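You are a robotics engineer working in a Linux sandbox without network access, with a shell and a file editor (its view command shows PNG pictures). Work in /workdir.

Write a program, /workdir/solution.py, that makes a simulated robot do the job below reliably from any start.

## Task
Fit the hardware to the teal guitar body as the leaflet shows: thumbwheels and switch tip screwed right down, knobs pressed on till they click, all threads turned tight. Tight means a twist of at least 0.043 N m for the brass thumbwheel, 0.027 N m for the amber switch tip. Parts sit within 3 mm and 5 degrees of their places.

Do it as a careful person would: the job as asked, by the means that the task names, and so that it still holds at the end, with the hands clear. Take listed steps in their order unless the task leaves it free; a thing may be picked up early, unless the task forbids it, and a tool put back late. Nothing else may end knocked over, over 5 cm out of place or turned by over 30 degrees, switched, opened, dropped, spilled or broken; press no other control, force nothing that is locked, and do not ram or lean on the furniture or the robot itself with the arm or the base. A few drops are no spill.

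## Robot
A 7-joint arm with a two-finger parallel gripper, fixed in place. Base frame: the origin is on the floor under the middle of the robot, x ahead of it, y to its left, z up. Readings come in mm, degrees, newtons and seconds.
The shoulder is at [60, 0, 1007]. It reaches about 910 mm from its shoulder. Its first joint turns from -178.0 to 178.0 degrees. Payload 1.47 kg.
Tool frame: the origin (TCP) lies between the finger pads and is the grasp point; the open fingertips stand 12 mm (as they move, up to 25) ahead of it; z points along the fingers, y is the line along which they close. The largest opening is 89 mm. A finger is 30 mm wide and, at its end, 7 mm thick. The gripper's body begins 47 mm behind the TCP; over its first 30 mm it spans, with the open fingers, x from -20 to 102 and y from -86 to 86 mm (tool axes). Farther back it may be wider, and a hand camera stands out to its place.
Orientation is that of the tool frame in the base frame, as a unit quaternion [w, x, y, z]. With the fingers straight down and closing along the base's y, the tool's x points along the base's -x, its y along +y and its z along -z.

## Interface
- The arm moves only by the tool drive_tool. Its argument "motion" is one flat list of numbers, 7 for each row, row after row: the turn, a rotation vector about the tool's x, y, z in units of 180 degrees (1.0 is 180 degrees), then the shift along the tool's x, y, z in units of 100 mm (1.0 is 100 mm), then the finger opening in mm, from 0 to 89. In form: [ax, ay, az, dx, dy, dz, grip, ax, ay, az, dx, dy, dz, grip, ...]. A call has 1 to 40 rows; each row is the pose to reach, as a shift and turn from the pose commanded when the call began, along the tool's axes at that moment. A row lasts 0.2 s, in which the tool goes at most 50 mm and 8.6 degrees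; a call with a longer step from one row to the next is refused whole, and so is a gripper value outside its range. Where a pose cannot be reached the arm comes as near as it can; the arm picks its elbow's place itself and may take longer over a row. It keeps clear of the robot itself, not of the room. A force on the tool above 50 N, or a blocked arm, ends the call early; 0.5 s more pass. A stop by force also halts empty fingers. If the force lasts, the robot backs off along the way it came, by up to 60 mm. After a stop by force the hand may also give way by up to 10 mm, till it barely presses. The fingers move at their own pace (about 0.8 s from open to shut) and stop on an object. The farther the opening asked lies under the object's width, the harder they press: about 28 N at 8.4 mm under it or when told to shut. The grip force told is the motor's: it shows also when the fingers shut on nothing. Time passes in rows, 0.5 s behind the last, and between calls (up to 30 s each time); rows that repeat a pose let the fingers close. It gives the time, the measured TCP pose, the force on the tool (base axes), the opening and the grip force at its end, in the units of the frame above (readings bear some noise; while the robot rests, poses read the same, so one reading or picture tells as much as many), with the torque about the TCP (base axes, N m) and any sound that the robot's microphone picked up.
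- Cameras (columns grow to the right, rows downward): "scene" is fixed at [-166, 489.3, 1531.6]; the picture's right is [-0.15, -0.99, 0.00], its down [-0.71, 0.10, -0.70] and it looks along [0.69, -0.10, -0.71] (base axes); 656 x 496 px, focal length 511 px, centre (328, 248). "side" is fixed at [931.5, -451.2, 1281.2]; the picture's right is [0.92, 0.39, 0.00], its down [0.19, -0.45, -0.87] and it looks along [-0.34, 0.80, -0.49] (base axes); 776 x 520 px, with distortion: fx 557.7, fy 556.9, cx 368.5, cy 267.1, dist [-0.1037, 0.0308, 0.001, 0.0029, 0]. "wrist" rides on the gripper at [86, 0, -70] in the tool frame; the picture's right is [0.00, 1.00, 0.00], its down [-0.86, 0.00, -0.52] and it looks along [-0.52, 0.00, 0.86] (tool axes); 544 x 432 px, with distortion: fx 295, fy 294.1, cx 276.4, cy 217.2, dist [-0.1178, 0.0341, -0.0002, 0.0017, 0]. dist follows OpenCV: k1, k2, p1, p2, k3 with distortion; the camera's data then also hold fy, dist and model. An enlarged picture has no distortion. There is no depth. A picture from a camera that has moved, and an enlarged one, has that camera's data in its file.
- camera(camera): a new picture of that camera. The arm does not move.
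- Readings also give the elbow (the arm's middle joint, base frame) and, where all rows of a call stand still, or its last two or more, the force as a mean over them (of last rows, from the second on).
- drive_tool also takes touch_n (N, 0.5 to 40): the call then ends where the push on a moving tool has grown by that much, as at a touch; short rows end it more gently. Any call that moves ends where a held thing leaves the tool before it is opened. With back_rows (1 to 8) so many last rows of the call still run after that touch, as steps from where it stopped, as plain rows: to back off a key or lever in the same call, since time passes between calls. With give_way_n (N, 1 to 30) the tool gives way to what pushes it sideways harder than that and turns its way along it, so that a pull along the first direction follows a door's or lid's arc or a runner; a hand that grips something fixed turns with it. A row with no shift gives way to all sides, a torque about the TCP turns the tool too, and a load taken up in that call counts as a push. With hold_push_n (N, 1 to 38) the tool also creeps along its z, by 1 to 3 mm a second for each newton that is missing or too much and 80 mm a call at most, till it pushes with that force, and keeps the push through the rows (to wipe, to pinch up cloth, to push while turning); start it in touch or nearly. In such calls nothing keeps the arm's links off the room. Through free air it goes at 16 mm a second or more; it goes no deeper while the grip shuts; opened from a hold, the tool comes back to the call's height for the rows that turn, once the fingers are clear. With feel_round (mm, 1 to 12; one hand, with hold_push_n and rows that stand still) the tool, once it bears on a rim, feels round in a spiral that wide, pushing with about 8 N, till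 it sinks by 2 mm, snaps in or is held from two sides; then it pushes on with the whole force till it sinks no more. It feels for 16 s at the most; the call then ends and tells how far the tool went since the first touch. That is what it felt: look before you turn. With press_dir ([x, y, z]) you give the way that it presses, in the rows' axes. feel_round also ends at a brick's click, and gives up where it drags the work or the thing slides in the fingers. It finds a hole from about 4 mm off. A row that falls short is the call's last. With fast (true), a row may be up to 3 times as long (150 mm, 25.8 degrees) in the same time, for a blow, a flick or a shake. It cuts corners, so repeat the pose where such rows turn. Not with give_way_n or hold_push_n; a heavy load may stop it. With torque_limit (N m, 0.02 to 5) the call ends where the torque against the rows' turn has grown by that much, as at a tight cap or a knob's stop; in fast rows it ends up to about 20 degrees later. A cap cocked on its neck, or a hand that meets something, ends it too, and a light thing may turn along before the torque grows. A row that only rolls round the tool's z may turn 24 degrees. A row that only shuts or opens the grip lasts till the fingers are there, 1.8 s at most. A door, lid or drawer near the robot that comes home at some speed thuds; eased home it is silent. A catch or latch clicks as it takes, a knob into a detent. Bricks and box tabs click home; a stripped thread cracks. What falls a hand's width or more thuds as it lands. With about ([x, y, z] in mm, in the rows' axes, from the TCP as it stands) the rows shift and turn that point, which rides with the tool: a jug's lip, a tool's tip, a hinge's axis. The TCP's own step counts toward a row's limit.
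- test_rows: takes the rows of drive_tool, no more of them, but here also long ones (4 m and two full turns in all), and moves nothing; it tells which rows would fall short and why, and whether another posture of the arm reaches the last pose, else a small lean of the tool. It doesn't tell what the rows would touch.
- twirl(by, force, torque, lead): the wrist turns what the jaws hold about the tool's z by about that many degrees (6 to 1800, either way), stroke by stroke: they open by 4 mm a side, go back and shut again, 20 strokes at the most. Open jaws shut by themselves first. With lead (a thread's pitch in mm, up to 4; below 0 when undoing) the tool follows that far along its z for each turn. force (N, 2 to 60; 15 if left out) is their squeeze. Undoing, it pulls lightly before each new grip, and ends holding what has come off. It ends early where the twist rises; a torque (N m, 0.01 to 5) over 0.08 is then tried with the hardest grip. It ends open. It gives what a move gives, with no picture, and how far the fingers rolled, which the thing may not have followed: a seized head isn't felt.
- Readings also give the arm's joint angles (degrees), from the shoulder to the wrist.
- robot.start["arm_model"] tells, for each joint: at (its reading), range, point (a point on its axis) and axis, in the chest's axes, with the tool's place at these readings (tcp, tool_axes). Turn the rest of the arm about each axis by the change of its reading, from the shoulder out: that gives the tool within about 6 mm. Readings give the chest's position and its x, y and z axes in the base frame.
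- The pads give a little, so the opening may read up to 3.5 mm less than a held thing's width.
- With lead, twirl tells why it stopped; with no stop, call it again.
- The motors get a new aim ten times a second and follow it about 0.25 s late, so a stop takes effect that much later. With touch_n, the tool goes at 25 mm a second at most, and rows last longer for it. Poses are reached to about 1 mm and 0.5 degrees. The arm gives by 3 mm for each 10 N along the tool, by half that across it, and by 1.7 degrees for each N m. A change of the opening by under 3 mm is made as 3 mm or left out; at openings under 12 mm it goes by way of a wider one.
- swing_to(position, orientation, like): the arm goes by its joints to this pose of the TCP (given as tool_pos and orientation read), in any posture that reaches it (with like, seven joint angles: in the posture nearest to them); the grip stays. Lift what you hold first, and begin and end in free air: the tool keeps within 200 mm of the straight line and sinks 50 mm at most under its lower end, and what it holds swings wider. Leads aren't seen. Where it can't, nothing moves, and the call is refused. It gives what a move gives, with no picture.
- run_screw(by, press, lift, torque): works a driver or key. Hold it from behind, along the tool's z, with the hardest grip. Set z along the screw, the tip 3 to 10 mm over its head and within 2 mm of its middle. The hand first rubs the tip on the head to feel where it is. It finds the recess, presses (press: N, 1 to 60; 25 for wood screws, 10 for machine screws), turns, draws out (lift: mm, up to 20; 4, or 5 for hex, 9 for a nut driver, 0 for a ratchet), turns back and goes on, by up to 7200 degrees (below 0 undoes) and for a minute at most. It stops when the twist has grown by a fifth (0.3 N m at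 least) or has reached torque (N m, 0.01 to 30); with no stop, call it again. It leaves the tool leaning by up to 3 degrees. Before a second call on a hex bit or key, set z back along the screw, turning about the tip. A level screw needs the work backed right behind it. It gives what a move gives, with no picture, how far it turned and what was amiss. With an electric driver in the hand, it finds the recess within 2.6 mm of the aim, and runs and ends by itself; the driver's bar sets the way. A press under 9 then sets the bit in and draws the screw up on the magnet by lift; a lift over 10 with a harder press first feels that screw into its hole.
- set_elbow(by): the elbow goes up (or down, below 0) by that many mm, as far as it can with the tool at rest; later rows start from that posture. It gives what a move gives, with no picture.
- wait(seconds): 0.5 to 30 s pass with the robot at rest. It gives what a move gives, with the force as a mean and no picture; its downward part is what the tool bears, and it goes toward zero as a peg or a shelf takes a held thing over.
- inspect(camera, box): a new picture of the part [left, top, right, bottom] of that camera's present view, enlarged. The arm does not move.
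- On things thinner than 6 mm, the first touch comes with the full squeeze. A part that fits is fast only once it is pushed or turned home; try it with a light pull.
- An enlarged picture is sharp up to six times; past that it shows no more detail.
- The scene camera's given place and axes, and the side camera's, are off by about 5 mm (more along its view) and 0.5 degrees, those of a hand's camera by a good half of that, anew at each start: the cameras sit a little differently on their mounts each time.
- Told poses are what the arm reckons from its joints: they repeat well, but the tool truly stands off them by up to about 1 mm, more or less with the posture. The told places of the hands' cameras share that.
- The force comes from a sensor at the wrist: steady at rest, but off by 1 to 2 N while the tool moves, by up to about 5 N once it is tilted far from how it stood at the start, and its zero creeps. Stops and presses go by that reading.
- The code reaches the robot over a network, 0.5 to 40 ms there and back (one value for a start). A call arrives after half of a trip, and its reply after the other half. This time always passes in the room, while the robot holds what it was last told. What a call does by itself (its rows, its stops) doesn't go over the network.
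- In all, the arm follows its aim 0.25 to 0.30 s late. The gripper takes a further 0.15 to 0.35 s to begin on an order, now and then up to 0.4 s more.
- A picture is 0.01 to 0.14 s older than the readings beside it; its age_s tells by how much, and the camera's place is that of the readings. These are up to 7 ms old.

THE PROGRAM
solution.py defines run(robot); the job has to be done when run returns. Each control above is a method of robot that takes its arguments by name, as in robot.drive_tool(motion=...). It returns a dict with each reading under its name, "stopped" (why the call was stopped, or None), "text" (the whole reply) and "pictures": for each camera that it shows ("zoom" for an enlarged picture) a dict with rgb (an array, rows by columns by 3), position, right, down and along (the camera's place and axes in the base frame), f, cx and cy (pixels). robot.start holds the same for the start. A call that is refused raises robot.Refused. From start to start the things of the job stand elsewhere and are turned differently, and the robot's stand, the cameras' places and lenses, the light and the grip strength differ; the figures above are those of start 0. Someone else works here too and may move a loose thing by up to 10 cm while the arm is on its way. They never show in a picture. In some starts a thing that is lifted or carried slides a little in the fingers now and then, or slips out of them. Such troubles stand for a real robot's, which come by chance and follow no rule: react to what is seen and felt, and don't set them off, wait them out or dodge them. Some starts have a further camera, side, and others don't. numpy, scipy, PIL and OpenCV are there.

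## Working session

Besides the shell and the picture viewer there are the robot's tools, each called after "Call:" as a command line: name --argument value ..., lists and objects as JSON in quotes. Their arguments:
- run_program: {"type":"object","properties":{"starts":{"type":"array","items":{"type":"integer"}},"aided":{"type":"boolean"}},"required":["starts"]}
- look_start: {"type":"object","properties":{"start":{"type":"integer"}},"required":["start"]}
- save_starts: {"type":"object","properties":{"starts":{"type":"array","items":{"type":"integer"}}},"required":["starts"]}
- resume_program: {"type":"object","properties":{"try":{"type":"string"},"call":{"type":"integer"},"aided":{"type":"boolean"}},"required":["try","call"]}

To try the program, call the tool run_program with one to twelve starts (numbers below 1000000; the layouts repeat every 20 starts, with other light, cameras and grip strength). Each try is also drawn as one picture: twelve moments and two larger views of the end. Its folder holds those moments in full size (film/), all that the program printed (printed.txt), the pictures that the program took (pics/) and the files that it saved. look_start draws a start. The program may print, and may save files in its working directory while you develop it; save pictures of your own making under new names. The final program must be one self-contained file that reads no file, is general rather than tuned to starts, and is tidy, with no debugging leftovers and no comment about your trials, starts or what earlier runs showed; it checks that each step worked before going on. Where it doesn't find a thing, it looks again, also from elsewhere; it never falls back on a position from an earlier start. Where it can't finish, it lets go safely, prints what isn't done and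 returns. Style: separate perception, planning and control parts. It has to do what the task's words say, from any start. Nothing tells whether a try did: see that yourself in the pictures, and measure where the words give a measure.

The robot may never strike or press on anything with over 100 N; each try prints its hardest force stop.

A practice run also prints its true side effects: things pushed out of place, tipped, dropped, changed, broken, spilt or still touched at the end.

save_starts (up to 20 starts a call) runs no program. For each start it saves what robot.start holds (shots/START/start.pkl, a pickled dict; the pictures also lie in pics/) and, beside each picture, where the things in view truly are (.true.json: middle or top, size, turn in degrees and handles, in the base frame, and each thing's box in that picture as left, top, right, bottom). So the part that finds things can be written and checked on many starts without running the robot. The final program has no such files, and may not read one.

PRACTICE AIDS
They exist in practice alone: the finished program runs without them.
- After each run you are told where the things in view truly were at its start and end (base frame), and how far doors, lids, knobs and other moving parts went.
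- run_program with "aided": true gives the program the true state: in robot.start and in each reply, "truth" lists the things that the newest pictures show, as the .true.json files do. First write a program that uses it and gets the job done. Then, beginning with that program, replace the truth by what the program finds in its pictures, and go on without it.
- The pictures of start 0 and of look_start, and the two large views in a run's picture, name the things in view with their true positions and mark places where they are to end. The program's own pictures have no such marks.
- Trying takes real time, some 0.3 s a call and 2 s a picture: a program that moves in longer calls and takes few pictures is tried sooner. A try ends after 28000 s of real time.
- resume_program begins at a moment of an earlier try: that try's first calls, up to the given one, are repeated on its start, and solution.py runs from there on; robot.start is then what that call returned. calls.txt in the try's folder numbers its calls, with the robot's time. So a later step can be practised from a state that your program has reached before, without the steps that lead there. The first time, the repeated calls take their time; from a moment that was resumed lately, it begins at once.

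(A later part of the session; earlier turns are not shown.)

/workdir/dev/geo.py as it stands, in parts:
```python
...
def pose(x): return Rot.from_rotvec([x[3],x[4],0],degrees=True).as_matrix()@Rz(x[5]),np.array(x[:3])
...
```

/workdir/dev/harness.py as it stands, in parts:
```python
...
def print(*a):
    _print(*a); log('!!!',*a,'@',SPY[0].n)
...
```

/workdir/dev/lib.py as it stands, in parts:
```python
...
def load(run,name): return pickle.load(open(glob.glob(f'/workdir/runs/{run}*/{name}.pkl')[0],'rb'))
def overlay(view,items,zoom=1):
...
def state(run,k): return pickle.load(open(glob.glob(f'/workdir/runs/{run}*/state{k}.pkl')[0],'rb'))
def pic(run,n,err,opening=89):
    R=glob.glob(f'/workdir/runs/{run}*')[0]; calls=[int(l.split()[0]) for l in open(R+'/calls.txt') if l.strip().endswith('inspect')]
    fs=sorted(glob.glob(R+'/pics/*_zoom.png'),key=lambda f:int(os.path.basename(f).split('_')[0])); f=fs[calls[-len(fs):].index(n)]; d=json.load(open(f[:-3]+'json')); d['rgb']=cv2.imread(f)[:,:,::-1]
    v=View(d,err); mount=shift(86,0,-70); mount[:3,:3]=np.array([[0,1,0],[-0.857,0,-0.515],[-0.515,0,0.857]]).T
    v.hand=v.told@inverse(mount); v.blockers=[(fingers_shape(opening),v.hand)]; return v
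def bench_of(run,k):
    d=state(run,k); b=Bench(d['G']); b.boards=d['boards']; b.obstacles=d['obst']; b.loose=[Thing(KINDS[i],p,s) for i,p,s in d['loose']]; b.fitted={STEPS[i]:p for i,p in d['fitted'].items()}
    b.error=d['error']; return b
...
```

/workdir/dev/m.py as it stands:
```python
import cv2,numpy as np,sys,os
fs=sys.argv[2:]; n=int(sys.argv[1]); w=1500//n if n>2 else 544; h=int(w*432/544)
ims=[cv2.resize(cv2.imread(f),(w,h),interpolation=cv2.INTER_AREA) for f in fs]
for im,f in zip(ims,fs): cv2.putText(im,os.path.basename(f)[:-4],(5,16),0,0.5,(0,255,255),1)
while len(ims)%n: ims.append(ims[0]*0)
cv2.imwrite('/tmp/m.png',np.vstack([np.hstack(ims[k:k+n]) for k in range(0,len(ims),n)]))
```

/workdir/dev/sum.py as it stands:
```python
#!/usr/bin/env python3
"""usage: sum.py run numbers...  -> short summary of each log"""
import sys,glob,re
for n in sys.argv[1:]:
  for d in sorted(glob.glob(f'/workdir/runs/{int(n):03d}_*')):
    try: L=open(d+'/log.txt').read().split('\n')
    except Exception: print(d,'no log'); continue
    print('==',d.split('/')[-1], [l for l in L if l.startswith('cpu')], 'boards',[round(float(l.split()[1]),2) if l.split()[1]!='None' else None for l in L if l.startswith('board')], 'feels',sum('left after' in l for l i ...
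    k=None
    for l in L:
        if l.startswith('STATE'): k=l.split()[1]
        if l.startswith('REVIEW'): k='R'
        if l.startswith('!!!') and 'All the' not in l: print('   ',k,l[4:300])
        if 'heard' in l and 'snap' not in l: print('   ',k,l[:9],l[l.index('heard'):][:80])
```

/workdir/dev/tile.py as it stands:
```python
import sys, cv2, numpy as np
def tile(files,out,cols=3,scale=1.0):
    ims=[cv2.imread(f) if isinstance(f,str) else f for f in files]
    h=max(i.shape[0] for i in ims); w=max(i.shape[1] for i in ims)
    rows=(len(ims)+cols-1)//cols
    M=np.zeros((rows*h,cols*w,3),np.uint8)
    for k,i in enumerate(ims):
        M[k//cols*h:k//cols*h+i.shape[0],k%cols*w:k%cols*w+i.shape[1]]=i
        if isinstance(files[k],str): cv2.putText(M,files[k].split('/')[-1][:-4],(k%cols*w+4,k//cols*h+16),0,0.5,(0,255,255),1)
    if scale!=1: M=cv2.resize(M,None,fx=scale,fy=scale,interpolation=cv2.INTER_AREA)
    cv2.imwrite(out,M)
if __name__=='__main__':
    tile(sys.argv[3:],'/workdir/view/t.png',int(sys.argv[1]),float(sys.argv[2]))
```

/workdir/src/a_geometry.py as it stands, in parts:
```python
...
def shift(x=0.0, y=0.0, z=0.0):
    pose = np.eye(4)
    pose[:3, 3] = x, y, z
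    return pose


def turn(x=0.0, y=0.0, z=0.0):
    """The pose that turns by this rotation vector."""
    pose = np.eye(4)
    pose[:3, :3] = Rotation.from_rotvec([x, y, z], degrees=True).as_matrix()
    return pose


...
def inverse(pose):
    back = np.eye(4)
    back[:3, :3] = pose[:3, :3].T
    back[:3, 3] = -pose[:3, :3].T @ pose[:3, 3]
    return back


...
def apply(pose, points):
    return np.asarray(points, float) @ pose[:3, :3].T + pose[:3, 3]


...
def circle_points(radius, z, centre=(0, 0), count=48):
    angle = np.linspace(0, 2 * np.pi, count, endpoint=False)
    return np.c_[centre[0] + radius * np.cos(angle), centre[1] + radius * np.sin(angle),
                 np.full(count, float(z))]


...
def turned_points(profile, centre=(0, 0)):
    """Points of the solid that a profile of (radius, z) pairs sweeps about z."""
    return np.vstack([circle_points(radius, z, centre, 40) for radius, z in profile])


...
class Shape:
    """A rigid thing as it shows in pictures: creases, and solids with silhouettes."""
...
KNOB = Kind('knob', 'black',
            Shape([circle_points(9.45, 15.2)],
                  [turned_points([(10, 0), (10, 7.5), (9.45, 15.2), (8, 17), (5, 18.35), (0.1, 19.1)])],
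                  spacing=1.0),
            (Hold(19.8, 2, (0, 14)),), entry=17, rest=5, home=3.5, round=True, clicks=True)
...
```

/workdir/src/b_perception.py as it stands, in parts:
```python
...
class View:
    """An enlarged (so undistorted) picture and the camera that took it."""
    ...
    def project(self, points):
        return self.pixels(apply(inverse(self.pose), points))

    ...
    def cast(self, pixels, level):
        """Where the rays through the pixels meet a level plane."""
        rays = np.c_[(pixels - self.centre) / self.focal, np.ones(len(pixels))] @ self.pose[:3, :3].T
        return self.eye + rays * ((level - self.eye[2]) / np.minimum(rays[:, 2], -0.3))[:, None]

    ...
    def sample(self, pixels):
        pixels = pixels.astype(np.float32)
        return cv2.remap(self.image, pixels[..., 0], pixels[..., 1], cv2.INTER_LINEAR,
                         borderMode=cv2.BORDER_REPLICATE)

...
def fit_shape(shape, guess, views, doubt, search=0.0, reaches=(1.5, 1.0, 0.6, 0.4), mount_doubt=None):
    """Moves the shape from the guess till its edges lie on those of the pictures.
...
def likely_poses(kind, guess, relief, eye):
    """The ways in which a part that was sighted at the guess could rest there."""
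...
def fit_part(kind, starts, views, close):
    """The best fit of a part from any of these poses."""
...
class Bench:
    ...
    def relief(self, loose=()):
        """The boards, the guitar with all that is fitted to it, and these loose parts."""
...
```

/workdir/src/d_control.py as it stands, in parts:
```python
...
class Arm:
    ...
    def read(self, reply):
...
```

Call:
run_program --starts '[47,48,49,50,51,52,57,58]' --aided true

```text
start 47: the program ran to its end; ended at 856 s after 524 calls; force stops 0; side effects: none; picture: runs/023_start47/film.png
truly, at the start (base frame, mm): teal guitar body middle [463.0, 294.0, 773.0], turned -45.0 degrees; black bridge pickup middle [742.0, 167.0, 761.0], turned -98.0 degrees; cream pickup ring middle [622.0, 43.0, 752.0], turned -45.0 degrees; gold neck pickup middle [786.0, 81.0, 761.0], turned 139.0 degrees; cream pickup ring middle [676.0, -47.0, 752.0], turned -168.0 degrees; six-saddle bridge middle [259.0, 566.0, 755.0], turned 52.0 degrees; black tailpiece middle [287.0, 602.0, 754.0], turned 52.0 degrees; white control plate middle [170.0, 450.0, 757.0], turned -38.0 degrees; brass thumbwheel middle [200.0, 555.0, 757.0], turned -38.0 degrees; black dome knob middle [159.0, 527.0, 757.0], turned -38.0 degrees; brass thumbwheel middle [264.0, 506.0, 757.0], turned -38.0 degrees; black dome knob middle [203.0, 493.0, 757.0], turned -38.0 degrees; amber switch tip middle [246.0, 459.0, 757.0], turned -38.0 degrees; hardware board middle [225.0, 521.0, 750.0], turned -38.0 degrees; guitar hardware leaflet middle [720.0, 503.0, 873.0], turned -61.0 degrees
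truly, at the end (base frame, mm): teal guitar body middle [463.0, 293.0, 773.0], turned -45.0 degrees; black bridge pickup middle [453.0, 303.0, 783.0], turned -45.0 degrees; cream pickup ring middle [454.0, 303.0, 786.0], turned -45.0 degrees; gold neck pickup middle [513.0, 244.0, 783.0], turned 135.0 degrees; cream pickup ring middle [514.0, 244.0, 786.0], turned -44.0 degrees; six-saddle bridge middle [417.0, 340.0, 798.0], turned -45.0 degrees; black tailpiece middle [381.0, 375.0, 791.0], turned -45.0 degrees; white control plate middle [322.0, 285.0, 784.0], turned -45.0 degrees; brass thumbwheel middle [442.0, 366.0, 789.0], turned -67.0 degrees; black dome knob middle [322.0, 285.0, 795.0], turned -72.0 degrees; brass thumbwheel middle [390.0, 313.0, 789.0], turned -68.0 degrees; black dome knob middle [286.0, 320.0, 795.0], turned -55.0 degrees; amber switch tip middle [357.0, 250.0, 799.0], turned -54.0 degrees; guitar hardware leaflet middle [720.0, 503.0, 873.0], turned -61.0 degrees; hardware board middle [226.0, 521.0, 750.0], turned -38.0 degrees; pickup board middle [693.0, 57.0, 744.0], turned -45.0 degrees
Trying again: the part slipped out of the fingers.
Trying again: the part slipped out of the fingers.
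All the hardware is fitted.

start 48: the program ran to its end; ended at 829 s after 486 calls; force stops 0; side effects: none; picture: runs/023_start48/film.png
truly, at the start (base frame, mm): teal guitar body middle [453.0, 211.0, 773.0], turned -45.0 degrees; black bridge pickup middle [707.0, 80.0, 761.0], turned 44.0 degrees; cream pickup ring middle [618.0, -23.0, 752.0], turned -48.0 degrees; gold neck pickup middle [766.0, -34.0, 761.0], turned -90.0 degrees; cream pickup ring middle [664.0, -102.0, 752.0], turned 118.0 degrees; six-saddle bridge middle [250.0, 485.0, 755.0], turned 44.0 degrees; black tailpiece middle [283.0, 517.0, 754.0], turned 44.0 degrees; white control plate middle [146.0, 383.0, 757.0], turned -46.0 degrees; brass thumbwheel middle [191.0, 483.0, 757.0], turned -46.0 degrees; black dome knob middle [131.0, 471.0, 757.0], turned -52.0 degrees; brass thumbwheel middle [247.0, 426.0, 757.0], turned -46.0 degrees; black dome knob middle [184.0, 421.0, 757.0], turned -46.0 degrees; amber switch tip middle [238.0, 369.0, 754.0], turned 36.0 degrees; hardware board middle [210.0, 446.0, 750.0], turned -46.0 degrees
truly, at the end (base frame, mm): teal guitar body middle [452.0, 210.0, 773.0], turned -45.0 degrees; black bridge pickup middle [443.0, 220.0, 783.0], turned 135.0 degrees; cream pickup ring middle [442.0, 220.0, 786.0], turned -45.0 degrees; gold neck pickup middle [502.0, 160.0, 783.0], turned -45.0 degrees; cream pickup ring middle [501.0, 159.0, 786.0], turned 135.0 degrees; six-saddle bridge middle [406.0, 257.0, 798.0], turned -45.0 degrees; black tailpiece middle [370.0, 291.0, 791.0], turned -45.0 degrees; white control plate middle [311.0, 202.0, 784.0], turned 135.0 degrees; brass thumbwheel middle [432.0, 283.0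, 789.0], turned -75.0 degrees; black dome knob middle [311.0, 203.0, 795.0], turned -82.0 degrees; brass thumbwheel middle [379.0, 231.0, 789.0], turned -77.0 degrees; black dome knob middle [276.0, 238.0, 795.0], turned -75.0 degrees; amber switch tip middle [347.0, 167.0, 799.0], turned 54.0 degrees; hardware board middle [210.0, 446.0, 750.0], turned -46.0 degrees; pickup board middle [689.0, -12.0, 744.0], turned -48.0 degrees; guitar hardware leaflet middle [755.0, 457.0, 873.0], turned -42.0 degrees
Trying again: the tailpiece is no longer where it was.
All the hardware is fitted.

start 49: the program ran to its end; ended at 725 s after 431 calls; force stops 0; side effects: none; picture: runs/023_start49/film.png
truly, at the start (base frame, mm): teal guitar body middle [392.0, 293.0, 773.0], turned -45.0 degrees; black bridge pickup middle [641.0, 155.0, 761.0], turned 86.0 degrees; cream pickup ring middle [546.0, 40.0, 752.0], turned -47.0 degrees; gold neck pickup middle [680.0, 15.0, 761.0], turned -84.0 degrees; cream pickup ring middle [615.0, -40.0, 752.0], turned -142.0 degrees; six-saddle bridge middle [195.0, 563.0, 755.0], turned 45.0 degrees; black tailpiece middle [264.0, 528.0, 754.0], turned -45.0 degrees; white control plate middle [92.0, 460.0, 757.0], turned -45.0 degrees; brass thumbwheel middle [136.0, 560.0, 757.0], turned -45.0 degrees; black dome knob middle [91.0, 537.0, 757.0], turned -45.0 degrees; brass thumbwheel middle [192.0, 503.0, 757.0], turned -45.0 degrees; black dome knob middle [130.0, 498.0, 757.0], turned -45.0 degrees; amber switch tip middle [169.0, 459.0, 757.0], turned -45.0 degrees; pickup board middle [617.0, 51.0, 744.0], turned -47.0 degrees
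truly, at the end (base frame, mm): teal guitar body middle [392.0, 293.0, 773.0], turned -45.0 degrees; black bridge pickup middle [382.0, 303.0, 783.0], turned 135.0 degrees; cream pickup ring middle [442.0, 243.0, 786.0], turned -45.0 degrees; gold neck pickup middle [441.0, 243.0, 783.0], turned -45.0 degrees; cream pickup ring middle [382.0, 303.0, 786.0], turned -45.0 degrees; six-saddle bridge middle [345.0, 339.0, 798.0], turned -45.0 degrees; black tailpiece middle [310.0, 375.0, 791.0], turned -45.0 degrees; white control plate middle [251.0, 285.0, 784.0], turned -45.0 degrees; brass thumbwheel middle [371.0, 365.0, 789.0], turned -88.0 degrees; black dome knob middle [251.0, 284.0, 795.0], turned -74.0 degrees; brass thumbwheel middle [319.0, 313.0, 789.0], turned -134.0 degrees; black dome knob middle [215.0, 320.0, 795.0], turned -59.0 degrees; amber switch tip middle [286.0, 249.0, 799.0], turned -74.0 degrees; guitar hardware leaflet middle [642.0, 506.0, 873.0], turned -42.0 degrees; hardware board middle [156.0, 523.0, 750.0], turned -45.0 degrees; pickup board middle [617.0, 51.0, 744.0], turned -47.0 degrees
Trying again: the fingers did not close on the part as they should.
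All the hardware is fitted.

start 50: the program ran to its end; ended at 770 s after 448 calls; force stops 0; side effects: none; picture: runs/023_start50/film.png
truly, at the start (base frame, mm): teal guitar body middle [392.0, 293.0, 773.0], turned -45.0 degrees; black bridge pickup middle [643.0, 202.0, 758.0], turned -45.0 degrees; cream pickup ring middle [522.0, 43.0, 751.0], turned 137.0 degrees; gold neck pickup middle [762.0, 74.0, 760.0], turned 103.0 degrees; cream pickup ring middle [669.0, 12.0, 752.0], turned 7.0 degrees; six-saddle bridge middle [148.0, 624.0, 755.0], turned -139.0 degrees; black tailpiece middle [228.0, 595.0, 754.0], turned 45.0 degrees; white control plate middle [92.0, 460.0, 757.0], turned -45.0 degrees; brass thumbwheel middle [136.0, 560.0, 757.0], turned -45.0 degrees; black dome knob middle [91.0, 537.0, 757.0], turned -45.0 degrees; brass thumbwheel middle [192.0, 503.0, 757.0], turned -45.0 degrees; black dome knob middle [130.0, 498.0, 757.0], turned -45.0 degrees; amber switch tip middle [169.0, 459.0, 757.0], turned -45.0 degrees; pickup board middle [635.0, 66.0, 744.0], turned -44.0 degrees
truly, at the end (base frame, mm): teal guitar body middle [391.0, 293.0, 773.0], turned -45.0 degrees; black bridge pickup middle [381.0, 302.0, 783.0], turned -45.0 degrees; cream pickup ring middle [381.0, 302.0, 786.0], turned 135.0 degrees; gold neck pickup middle [441.0, 242.0, 783.0], turned 136.0 degrees; cream pickup ring middle [440.0, 242.0, 786.0], turned 136.0 degrees; six-saddle bridge middle [344.0, 339.0, 798.0], turned 136.0 degrees; black tailpiece middle [309.0, 374.0, 791.0], turned -45.0 degrees; white control plate middle [250.0, 284.0, 784.0], turned -45.0 degrees; brass thumbwheel middle [318.0, 313.0,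 789.0], turned -68.0 degrees; black dome knob middle [250.0, 285.0, 795.0], turned -75.0 degrees; brass thumbwheel middle [370.0, 365.0, 789.0], turned -67.0 degrees; black dome knob middle [215.0, 320.0, 795.0], turned -59.0 degrees; amber switch tip middle [285.0, 249.0, 799.0], turned -87.0 degrees; hardware board middle [156.0, 523.0, 750.0], turned -45.0 degrees; guitar hardware leaflet middle [653.0, 543.0, 873.0], turned -33.0 degrees
Trying again: the fingers did not close on the part as they should.
All the hardware is fitted.

start 51: the program ran to its end; ended at 760 s after 442 calls; force stops 0; side effects: none; picture: runs/023_start51/film.png
truly, at the start (base frame, mm): teal guitar body middle [464.0, 361.0, 773.0], turned -41.0 degrees; black bridge pickup middle [701.0, 172.0, 761.0], turned 10.0 degrees; cream pickup ring middle [619.0, 93.0, 752.0], turned 27.0 degrees; gold neck pickup middle [800.0, 129.0, 761.0], turned 20.0 degrees; cream pickup ring middle [743.0, 61.0, 752.0], turned -135.0 degrees; six-saddle bridge middle [267.0, 633.0, 755.0], turned 39.0 degrees; black tailpiece middle [303.0, 662.0, 754.0], turned 39.0 degrees; white control plate middle [153.0, 542.0, 757.0], turned -51.0 degrees; brass thumbwheel middle [208.0, 637.0, 757.0], turned -51.0 degrees; black dome knob middle [161.0, 619.0, 757.0], turned -51.0 degrees; brass thumbwheel middle [258.0, 575.0, 757.0], turned -51.0 degrees; black dome knob middle [195.0, 576.0, 757.0], turned -51.0 degrees; amber switch tip middle [230.0, 533.0, 757.0], turned -51.0 degrees; hardware board middle [223.0, 598.0, 750.0], turned -51.0 degrees
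truly, at the end (base frame, mm): teal guitar body middle [463.0, 359.0, 773.0], turned -41.0 degrees; black bridge pickup middle [453.0, 368.0, 783.0], turned -41.0 degrees; cream pickup ring middle [518.0, 313.0, 786.0], turned 139.0 degrees; gold neck pickup middle [518.0, 313.0, 783.0], turned -41.0 degrees; cream pickup ring middle [453.0, 368.0, 786.0], turned -41.0 degrees; six-saddle bridge middle [413.0, 402.0, 798.0], turned -41.0 degrees; black tailpiece middle [375.0, 436.0, 791.0], turned -40.0 degrees; white control plate middle [323.0, 340.0, 784.0], turned -41.0 degrees; brass thumbwheel middle [389.0, 374.0, 789.0], turned -76.0 degrees; black dome knob middle [285.0, 373.0, 795.0], turned -62.0 degrees; brass thumbwheel middle [437.0, 430.0, 789.0], turned -87.0 degrees; black dome knob middle [323.0, 341.0, 795.0], turned -77.0 degrees; amber switch tip middle [361.0, 308.0, 799.0], turned -77.0 degrees; hardware board middle [223.0, 598.0, 750.0], turned -51.0 degrees; pickup board middle [693.0, 127.0, 744.0], turned -45.0 degrees; guitar hardware leaflet middle [759.0, 586.0, 873.0], turned -46.0 degrees
Trying again: the fingers met something beside the pickup ring.
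All the hardware is fitted.

start 52: the program ran to its end; ended at 744 s after 442 calls; force stops 0; side effects: none; picture: runs/023_start52/film.png
truly, at the start (base frame, mm): teal guitar body middle [428.0, 39.0, 773.0], turned -93.0 degrees; black bridge pickup middle [488.0, -252.0, 761.0], turned 93.0 degrees; cream pickup ring middle [376.0, -267.0, 752.0], turned -95.0 degrees; gold neck pickup middle [517.0, -368.0, 761.0], turned -56.0 degrees; cream pickup ring middle [356.0, -357.0, 752.0], turned -61.0 degrees; six-saddle bridge middle [467.0, 365.0, 755.0], turned 2.0 degrees; black tailpiece middle [513.0, 366.0, 754.0], turned 2.0 degrees; white control plate middle [321.0, 359.0, 757.0], turned -88.0 degrees; brass thumbwheel middle [422.0, 403.0, 757.0], turned -88.0 degrees; black dome knob middle [373.0, 416.0, 757.0], turned -88.0 degrees; brass thumbwheel middle [425.0, 323.0, 757.0], turned -88.0 degrees; black dome knob middle [375.0, 361.0, 757.0], turned -88.0 degrees; amber switch tip middle [377.0, 306.0, 757.0], turned -88.0 degrees; pickup board middle [433.0, -312.0, 744.0], turned -95.0 degrees; guitar hardware leaflet middle [775.0, 13.0, 873.0], turned -72.0 degrees
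truly, at the end (base frame, mm): teal guitar body middle [426.0, 38.0, 773.0], turned -93.0 degrees; black bridge pickup middle [426.0, 51.0, 783.0], turned 87.0 degrees; cream pickup ring middle [426.0, 51.0, 786.0], turned -93.0 degrees; gold neck pickup middle [423.0, -32.0, 783.0], turned -93.0 degrees; cream pickup ring middle [423.0, -32.0, 786.0], turned -93.0 degrees; six-saddle bridge middle [430.0, 103.0, 798.0], turned -93.0 degrees; black tailpiece middle [433.0, 154.0, 791.0], turned -93.0 degrees; white control plate middle [326.0, 137.0, 784.0], turned -93.0 degrees; brass thumbwheel middle [393.0, 106.0, 789.0], turned -120.0 degrees; black dome knob middle [329.0, 187.0, 795.0], turned -106.0 degrees; brass thumbwheel middle [467.0, 102.0, 789.0], turned -119.0 degrees; black dome knob middle [326.0, 137.0, 795.0], turned -105.0 degrees; amber switch tip middle [324.0, 87.0, 799.0], turned -120.0 degrees; hardware board middle [410.0, 363.0, 750.0], turned -88.0 degrees; guitar hardware leaflet middle [775.0, 13.0, 873.0], turned -72.0 degrees
All the hardware is fitted.

start 57: the program ran to its end; ended at 936 s after 521 calls; force stops 0; side effects: none; picture: runs/023_start57/film.png
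truly, at the start (base frame, mm): teal guitar body middle [413.0, 243.0, 773.0], turned -46.0 degrees; black bridge pickup middle [646.0, 60.0, 761.0], turned -58.0 degrees; cream pickup ring middle [553.0, -16.0, 752.0], turned 148.0 degrees; gold neck pickup middle [723.0, 20.0, 761.0], turned 44.0 degrees; cream pickup ring middle [658.0, -46.0, 752.0], turned -45.0 degrees; six-saddle bridge middle [230.0, 528.0, 755.0], turned 45.0 degrees; black tailpiece middle [313.0, 499.0, 754.0], turned 144.0 degrees; white control plate middle [127.0, 424.0, 757.0], turned -45.0 degrees; brass thumbwheel middle [171.0, 525.0, 757.0], turned -45.0 degrees; black dome knob middle [101.0, 534.0, 750.0], turned -131.0 degrees; brass thumbwheel middle [228.0, 468.0, 757.0], turned -45.0 degrees; black dome knob middle [165.0, 462.0, 757.0], turned -45.0 degrees; amber switch tip middle [204.0, 424.0, 757.0], turned -45.0 degrees; hardware board middle [191.0, 488.0, 750.0], turned -45.0 degrees; guitar hardware leaflet middle [675.0, 439.0, 873.0], turned -41.0 degrees
truly, at the end (base frame, mm): teal guitar body middle [413.0, 242.0, 773.0], turned -46.0 degrees; black bridge pickup middle [403.0, 253.0, 783.0], turned -45.0 degrees; cream pickup ring middle [463.0, 192.0, 786.0], turned 134.0 degrees; gold neck pickup middle [463.0, 192.0, 783.0], turned 134.0 degrees; cream pickup ring middle [403.0, 252.0, 786.0], turned -45.0 degrees; six-saddle bridge middle [367.0, 289.0, 798.0], turned -46.0 degrees; black tailpiece middle [333.0, 326.0, 791.0], turned 134.0 degrees; white control plate middle [271.0, 237.0, 784.0], turned -46.0 degrees; brass thumbwheel middle [340.0, 264.0, 789.0], turned -87.0 degrees; black dome knob middle [237.0, 273.0, 795.0], turned 24.0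 degrees; brass thumbwheel middle [394.0, 316.0, 789.0], turned -67.0 degrees; black dome knob middle [272.0, 237.0, 795.0], turned -69.0 degrees; amber switch tip middle [307.0, 201.0, 799.0], turned -74.0 degrees; guitar hardware leaflet middle [675.0, 439.0, 873.0], turned -41.0 degrees; hardware board middle [189.0, 488.0, 750.0], turned -45.0 degrees; pickup board middle [672.0, 24.0, 744.0], turned -45.0 degrees
Trying again: the fingers did not close on the part as they should.
Trying again: the knob is no longer where it was.
Trying again: the knob is no longer where it was.
Trying again: the knob is no longer where it was.
All the hardware is fitted.

start 58: the program ran to its end; ended at 1380 s after 662 calls; force stops 0; side effects: none; picture: runs/023_start58/film.png
truly, at the start (base frame, mm): teal guitar body middle [428.0, 329.0, 773.0], turned -45.0 degrees; black bridge pickup middle [672.0, 163.0, 761.0], turned -45.0 degrees; cream pickup ring middle [529.0, 52.0, 750.0], turned -33.0 degrees; gold neck pickup middle [774.0, 134.0, 761.0], turned -149.0 degrees; cream pickup ring middle [705.0, 50.0, 752.0], turned 45.0 degrees; six-saddle bridge middle [255.0, 562.0, 755.0], turned -120.0 degrees; black tailpiece middle [184.0, 670.0, 754.0], turned -165.0 degrees; white control plate middle [120.0, 487.0, 757.0], turned -44.0 degrees; brass thumbwheel middle [163.0, 588.0, 757.0], turned -44.0 degrees; black dome knob middle [85.0, 588.0, 750.0], turned 44.0 degrees; brass thumbwheel middle [220.0, 532.0, 757.0], turned -44.0 degrees; black dome knob middle [158.0, 525.0, 757.0], turned -44.0 degrees; amber switch tip middle [197.0, 487.0, 757.0], turned -44.0 degrees; guitar hardware leaflet middle [671.0, 567.0, 873.0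], turned -57.0 degrees; hardware board middle [183.0, 551.0, 750.0], turned -44.0 degrees
truly, at the end (base frame, mm): teal guitar body middle [428.0, 328.0, 773.0], turned -45.0 degrees; black bridge pickup middle [417.0, 338.0, 783.0], turned -45.0 degrees; cream pickup ring middle [417.0, 337.0, 786.0], turned -45.0 degrees; gold neck pickup middle [479.0, 278.0, 783.0], turned -45.0 degrees; cream pickup ring middle [478.0, 278.0, 786.0], turned 135.0 degrees; six-saddle bridge middle [381.0, 376.0, 798.0], turned 135.0 degrees; black tailpiece middle [345.0, 410.0, 791.0], turned 135.0 degrees; white control plate middle [287.0, 321.0, 784.0], turned -45.0 degrees; brass thumbwheel middle [407.0, 401.0, 789.0], turned -84.0 degrees; black dome knob middle [252.0, 356.0, 795.0], turned 170.0 degrees; brass thumbwheel middle [355.0, 349.0, 789.0], turned -66.0 degrees; black dome knob middle [287.0, 320.0, 795.0], turned -59.0 degrees; amber switch tip middle [322.0, 285.0, 799.0], turned -73.0 degrees; hardware board middle [183.0, 551.0, 750.0], turned -44.0 degrees; guitar hardware leaflet middle [671.0, 567.0, 873.0], turned -57.0 degrees; pickup board middle [658.0, 92.0, 744.0], turned -45.0 degrees
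Trying again: the knob is no longer where it was.
Trying again: the knob is no longer where it was.
Trying again: the knob is no longer where it was.
Trying again: the knob is no longer where it was.
Trying again: no knob is to be seen.
Trying again: the knob is no longer where it was.
Trying again: the knob is no longer where it was.
Trying again: the knob is no longer where it was.
All the hardware is fitted.
```

```bash
cd /workdir; sed -i "s/'after feeling' in l/'left after' in l/" dev/sum.py; python3 dev/sum.py 23 | cut -c1-140 | grep -v "knob is no longer"; for r in runs/023_*; do grep -E "^=====|^left" $r/log.txt | awk '/=====/{n=substr($2 $3,1,6); next} {if($2=="after") printf "%s:%.1f ",$3,$4; else printf "| %s %.1f/%.1f ", n,$2,$4; n=""} END{print ""}'; done
```

```text
== 023_start47 ['cpu 58'] boards [0.86, 1.0] feels 6 rounds 2 staged 0
    6 Trying again: the part slipped out of the fingers. @ 247
    6 Trying again: the part slipped out of the fingers. @ 262
== 023_start48 ['cpu 60'] boards [0.74, 0.93] feels 1 rounds 1 staged 1
    7 Trying again: the tailpiece is no longer where it was. @ 247
== 023_start49 ['cpu 63'] boards [0.74, 0.84] feels 1 rounds 1 staged 0
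    5 Trying again: the fingers did not close on the part as they should. @ 201
== 023_start50 ['cpu 69'] boards [0.76, 0.97] feels 1 rounds 2 staged 0
    9 Trying again: the fingers did not close on the part as they should. @ 301
== 023_start51 ['cpu 57'] boards [0.9, 0.98] feels 0 rounds 1 staged 0
    5 Trying again: the fingers met something beside the pickup ring. @ 198
== 023_start52 ['cpu 60'] boards [0.77, 1.0] feels 1 rounds 0 staged 0
== 023_start57 ['cpu 122'] boards [0.9, 0.9] feels 2 rounds 6 staged 3
    4 Trying again: the fingers did not close on the part as they should. @ 179
== 023_start58 ['cpu 404'] boards [0.86, 0.92] feels 3 rounds 36 staged 4
    11 Trying again: no knob is to be seen. @ 511
| thumbw -1.3/1.1 | thumbw -1.2/1.1 | blackp -2.0/1.1 | goldpi 10.3/1.1 push:10.0 feel:-1.2 | pickup 0.3/1.1 | pickup 0.0/1.1 | bridge 0.0/1.1 | tailpi -0.3/1.1 | contro 1.6/2.2 | switch 0.2/1.1 | knob(- 1.5/1.1 rub:1.2 push:1.3 | knob(- 1.4/1.1 rub:1.1 push:1.3 
| thumbw -0.7/1.1 | thumbw -1.2/1.1 | blackp -0.7/1.1 | goldpi 9.3/1.1 push:-0.6 | pickup 0.6/1.1 | pickup 0.7/1.1 | bridge -0.2/1.1 | tailpi -0.4/1.1 | contro 2.0/2.4 | switch -0.1/1.1 | knob(- 0.5/1.1 | knob(- 0.6/1.1 
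| thumbw -0.9/1.1 | thumbw -1.0/1.1 | blackp 9.6/1.1 push:-1.1 | goldpi -1.1/1.1 | pickup 0.2/1.1 | pickup 0.8/1.1 | bridge -0.1/1.1 | tailpi -0.4/1.1 | contro 1.2/2.3 | switch -0.1/1.1 | knob(- 1.1/1.1 | knob(- 0.5/1.1 
| thumbw -0.4/1.1 | thumbw -1.3/1.1 | blackp -0.7/1.1 | goldpi 10.0/1.1 push:0.2 | pickup 1.0/1.5 | pickup 0.2/1.1 | bridge -0.1/1.1 | tailpi -0.3/1.1 | contro 1.5/2.5 | switch -0.4/1.1 | knob(- 0.6/1.1 | knob(- 0.7/1.1 
| thumbw -1.2/1.1 | thumbw -0.6/1.1 | blackp -0.6/1.1 | goldpi 0.8/1.4 | pickup 0.6/1.1 | pickup 0.3/1.1 | bridge -0.1/1.1 | tailpi -0.3/1.1 | contro 2.1/2.9 | switch -0.9/1.1 | knob(- 0.8/1.1 | knob(- 0.5/1.1 
| thumbw -0.9/1.1 | thumbw -0.8/1.1 | blackp 8.9/1.1 push:-1.6 | goldpi -0.8/1.1 | pickup 0.1/1.1 | pickup 0.0/1.1 | bridge 0.0/1.1 | tailpi -0.9/1.1 | contro 1.8/2.5 | switch 0.1/1.1 | knob(- 0.5/1.1 | knob(- 0.9/1.1 
| thumbw -0.8/1.1 | thumbw -0.2/1.1 | blackp 9.1/1.1 push:-1.5 | goldpi -0.6/1.1 | pickup 0.3/1.1 | pickup 0.3/1.1 | bridge 0.6/1.1 | tailpi -0.6/1.1 | contro 1.4/1.9 | switch -0.3/1.1 | knob(- 0.5/1.1 | knob(- 13.0/1.1 feel:0.0 
| thumbw -0.8/1.1 | thumbw -1.5/1.1 | blackp 10.2/1.1 push:-1.2 | goldpi -0.2/1.1 | pickup 0.4/1.1 | pickup 0.4/1.1 | bridge -0.0/1.1 | tailpi 0.1/1.1 | contro 1.5/2.1 | switch -0.3/1.1 | knob(- 1.2/1.1 rub:1.0 | knob(- 12.8/3.9 feel:1.0 
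```

```bash
cd /workdir && awk '/^STATE 11/{p=1} p' runs/023_start57/log.txt | grep -E "^(examine|measured|plan|!!!|held|round)" | cut -c1-170 | head -40; ls runs/023_start57 | grep -E "take|examine" | tail -22 | tr '\n' ' '
```

```text
examine knob(-411.3,-19.6,-31.8 t90 s0.67) knob(-412.2,-19.5,-32.1 t91 s0.64)
plan STAGED w20 f-1.0 c1.1 o32/32 p-1/-0 r-46/-117 at [ 97.43 536.88 767.41]
measured None
!!! Trying again: the knob is no longer where it was. @ 404
round [ 98.4 537.3 760.5] knob(-412.2,-19.5,-32.1 t91 s0.64)
round [ 98.4 537.3 760.5] knob(-412.2,-19.5,-32.1 t91 s0.64)
examine knob(-412.2,-19.5,-32.1 t91 s0.64) knob(-412.3,-19.2,-30.2 t92 s0.66)
plan STAGED w20 f-1.0 c1.0 o32/32 p-2/-0 r-46/-117 at [ 97.25 537.53 769.14]
measured None
!!! Trying again: the knob is no longer where it was. @ 415
round [ 98.4 538.1 760.5] knob(-412.3,-19.2,-30.2 t92 s0.66)
round [ 98.4 538.1 760.5] knob(-411.7,-19.3,-32.1 t91 s0.67)
examine knob(-411.7,-19.3,-32.1 t91 s0.67) knob(-412.4,-19.7,-32.1 t91 s0.68)
plan STAGED w20 f-1.0 c1.1 o32/32 p-1/-0 r-43/-117 at [ 97.18 537.11 767.34]
measured None
!!! Trying again: the knob is no longer where it was. @ 426
round [ 98.2 538.1 760.5] knob(-412.4,-19.7,-32.1 t91 s0.68)
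examine knob(-412.4,-19.7,-32.1 t91 s0.68) knob(-412.9,-19.3,-31.7 t89 s0.64)
plan STAGED w20 f-2.5 c1.0 o32/32 p1/-0 r-47/-117 at [ 98.47 535.87 767.92]
measured knob(-408.5,-19.1,-32.2 t93 s0.68)
plan STAGED w20 f-13.0 c0.8 o32/32 p3/-0 r-47/62 at [ 98.78 535.96 767.64]
examine knob(-69.1,101.0,10.2 t90 s1.00) knob(-65.7,102.0,10.0 t90 s0.65)
plan STAGED w20 f-8.5 c0.8 o32/32 p-0/-0 r66/-117 at [426.7  371.53 809.59]
measured knob(-66.1,102.3,10.4 t88 s0.75)
plan STAGED w20 f-8.5 c0.8 o32/32 p2/-0 r64/-117 at [426.12 372.11 809.86]
examine knob(-68.8,101.2,10.4 t90 s1.00) knob(-68.6,100.1,10.0 t90 s0.75)
plan w20 f-4.0 c3.0 o32/32 p60/-30 r62/12 at [411.18 375.41 810.14]
measured knob(-69.2,100.6,10.3 t90 s0.58)
plan w20 f-4.0 c3.0 o32/32 p60/-30 r66/12 at [411.34 377.14 810.35]
held [-0.71  0.03 -0.3   0.22 -0.02 -0.  ] 0.7406783947805424 [-0.8   0.24 -0.25  0.31 -0.08 -0.  ] 0.7103051612892479
!!! All the hardware is fitted. @ 521
o0302_take1.jpg o0363_examine0.jpg o0366_take0.jpg o0366_take1.jpg o0401_examine0.jpg o0404_take0.jpg o0404_take1.jpg o0412_examine0.jpg o0415_take0.jpg o0415_take1.jpg o0423_examine0.jpg o0426_take0.jpg o0426_take1.jpg o0432_examine0.jpg o0435_take0.jpg o0435_take1.jpg o0450_examine0.jpg o0453_take0.jpg o0453_take1.jpg o0468_examine0.jpg o0471_take0.jpg o0471_take1.jpg 
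```

```bash
cd /workdir/runs/023_start57 && python3 ../../dev/m.py 3 o0401_examine0.jpg o0404_take1.jpg o0435_take1.jpg o0450_examine0.jpg o0453_take1.jpg o0471_take1.jpg
```

```text
(no output)
```

View /tmp/m.png

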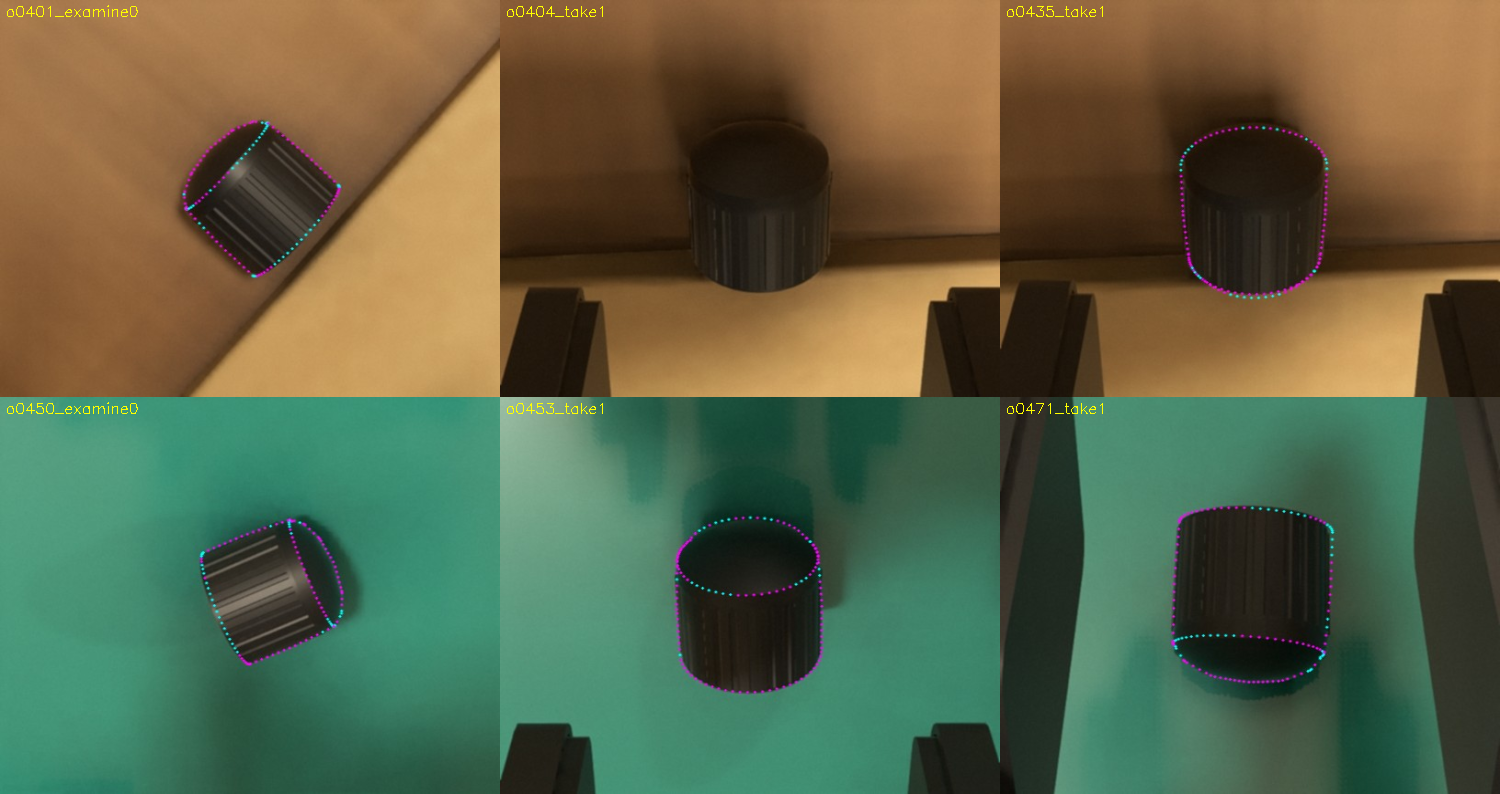

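```bash
cd /workdir && cat > dev/t37.py <<'E'
exec(open('/workdir/dev/lib.py').read())
cases=[]
for run in ('023_start57','023_start58'):
    R=glob.glob(f'/workdir/runs/{run}')[0]; b=bench_of(run,11); n0=state(run,11)['n']
    calls=sorted({int(os.path.basename(f)[1:5]) for f in glob.glob(R+'/o*_examine0.jpg')+glob.glob(R+'/o*_take1.jpg')}); calls=[c for c in calls if c>n0]
    for n in calls[:3]+calls[-6:]:
        v=pic(run,n,b.error); v.blockers=[]
        best=None
        for lev in (b.table,b.guitar[2,3]):
            p=v.cast(v.size[None]/2,lev+10)[0]; loc=apply(inverse(b.guitar),p)
            if (abs(loc[0])<200)!=(lev>b.table+5): continue
            g=shift(*p)@turn(x=90)@shift(z=-9.5)
            f=fit_part(KNOB,likely_poses(KNOB,g,b.relief(),v.eye),[v],True)
            if best is None or f.score>best.score: best=f
        if best is None or best.score<.5: continue
        pts=apply(best.pose,KNOB.shape.core); print(run,n,round(best.score,2),np.median(v.sample(v.project(pts)[None])[0],axis=0),np.round(best.pose[:3,2],1))
        cases.append((v,best.pose))
pickle.dump([(v.image.astype(np.uint8),v.focal,v.centre,v.pose,p) for v,p in cases],open('/tmp/knobs2.pkl','wb'))
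E
python3 dev/t37.py
```

```text
023_start57 401 0.64 [54.65 48.36 41.16] [-0.7  0.7 -0. ]
023_start57 404 0.83 [41.02 35.38 25.81] [ 0.7 -0.7 -0. ]
023_start57 432 0.65 [56.58 49.72 41.99] [-0.7  0.7 -0. ]
023_start57 435 0.74 [34.49 25.96 15.11] [-0.7  0.7  0. ]
023_start57 450 0.66 [65.08 60.14 51.25] [ 0.9 -0.4 -0. ]
023_start57 453 0.82 [31.11 28.15 21.83] [ 0.9 -0.3  0. ]
023_start57 468 0.75 [80.06 72.75 63.66] [-1.   0.3  0. ]
023_start57 471 0.69 [34.6  29.92 21.99] [-0.9  0.3 -0. ]
023_start58 401 0.58 [69.14 57.29 46.55] [-0.7  0.7 -0. ]
023_start58 406 0.84 [40.83 28.13 17.07] [-0.7  0.7  0. ]
023_start58 575 0.58 [68.12 55.35 44.65] [ 0.7 -0.7 -0. ]
023_start58 578 0.7 [33.84 22.75 14.31] [-0.7  0.7  0. ]
023_start58 586 0.73 [64.   51.86 42.19] [-0.7  0.7 -0. ]
023_start58 589 0.65 [32.24 24.19 15.4 ] [-0.7  0.7 -0. ]
023_start58 604 0.69 [62.98 51.32 41.07] [-1.   0.1 -0. ]
023_start58 607 0.66 [49.52 38.88 27.16] [-1.   0.1 -0. ]
```

```bash
cd /workdir && cat > dev/t38.py <<'E'
exec(open('/workdir/dev/lib.py').read())
def mk(c):
    im,f,ce,pose,p=c; v=View(dict(rgb=im,f=f,cx=ce[0]+.5,cy=ce[1]+.5,right=pose[:3,0],down=pose[:3,1],along=pose[:3,2],position=pose[:3,3])); return v,p
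up=[mk(c) for c in pickle.load(open('/tmp/knobs.pkl','rb'))][:10]; ly=[mk(c) for c in pickle.load(open('/tmp/knobs2.pkl','rb'))]
for k in (1,10): ly[k]=(ly[k][0],ly[k][1]@shift(z=9.5)@turn(y=180)@shift(z=-9.5))
def shape(x):
    r0,r1,z1,rr,zr,r3,z3,d4,zt=x
    return Shape([circle_points(rr,zr)],[turned_points([(r0,0),(r1,0.8),(r1,z1),(rr,zr),(r3,z3),(5.0,zt-d4),(0.1,zt)])],spacing=1.0)
def fits(x):
    sh=shape(x)
    return [fit_shape(sh,p,[v],(4,4,0.2,.05,.05,.01),4,(2,1.3,.8,.5)) for v,p in up]+[fit_shape(sh,p,[v],(4,0.3,4,1.5,12,.01),4,(2,1.3,.8,.5)) for v,p in ly]
sc=lambda x:np.array([f.score for f in fits(x)])
x=np.array([9.9,10,7.5,9.45,15.2,8,17,.75,19.1]); best=sc(x); print(best)
for steps in ([.2,.15,2,.1,.5,.4,.3,.2,.3],[.1,.08,1,.05,.25,.2,.15,.1,.15],[.2,.1,2,.1,.4,.3,.3,.2,.3]):
    for k,d in list(enumerate(steps))+[([4,6,8],.25)]:
        for s in (1,-1):
            while True:
                y=x.copy(); y[k]+=s*d; r=sc(y)
                if r.mean()>best.mean()+0.002: x,best=y,r
                else: break
print(x,best.mean(),best)
ims=[]; sh=shape(x)
for (v,p),f in list(zip(ly,fits(x)[10:]))[:8]:
    im=overlay(v,[(sh,f.pose)],2); im=np.uint8(255*(im/255.)**0.5); c=np.int32(v.project(apply(f.pose,(0,0,9))[None])[0]*2); h=int(2*16*v.focal/np.linalg.norm(v.eye-p[:3,3]))
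    im=cv2.copyMakeBorder(im,300,300,300,300,0); c+=300
    ims.append(cv2.resize(im[c[1]-h:c[1]+h,c[0]-h:c[0]+h],(380,380)))
cv2.imwrite('/tmp/m.png',np.vstack([np.hstack(ims[:4]),np.hstack(ims[4:])]))
E
time python3 dev/t38.py
```

```text
[0.96 0.94 0.97 0.98 0.95 0.93 0.98 0.94 0.96 0.92 0.7  0.79 0.66 0.8  0.68 0.84 0.68 0.66 0.68 0.81 0.69 0.73 0.75 0.64 0.73 0.69]
[ 9.8   9.85  7.5   9.45 15.7   7.6  17.    1.15 19.1 ] 0.8901014526212963 [0.99 0.94 0.99 0.97 0.99 0.96 1.   0.96 0.99 0.91 0.81 0.83 0.85 0.81 0.85 0.9  0.88 0.9  0.76 0.86 0.84 0.87 0.77 0.8  0.82 0.89]
real	0m36.250s
user	0m35.543s
sys	0m0.114s
```

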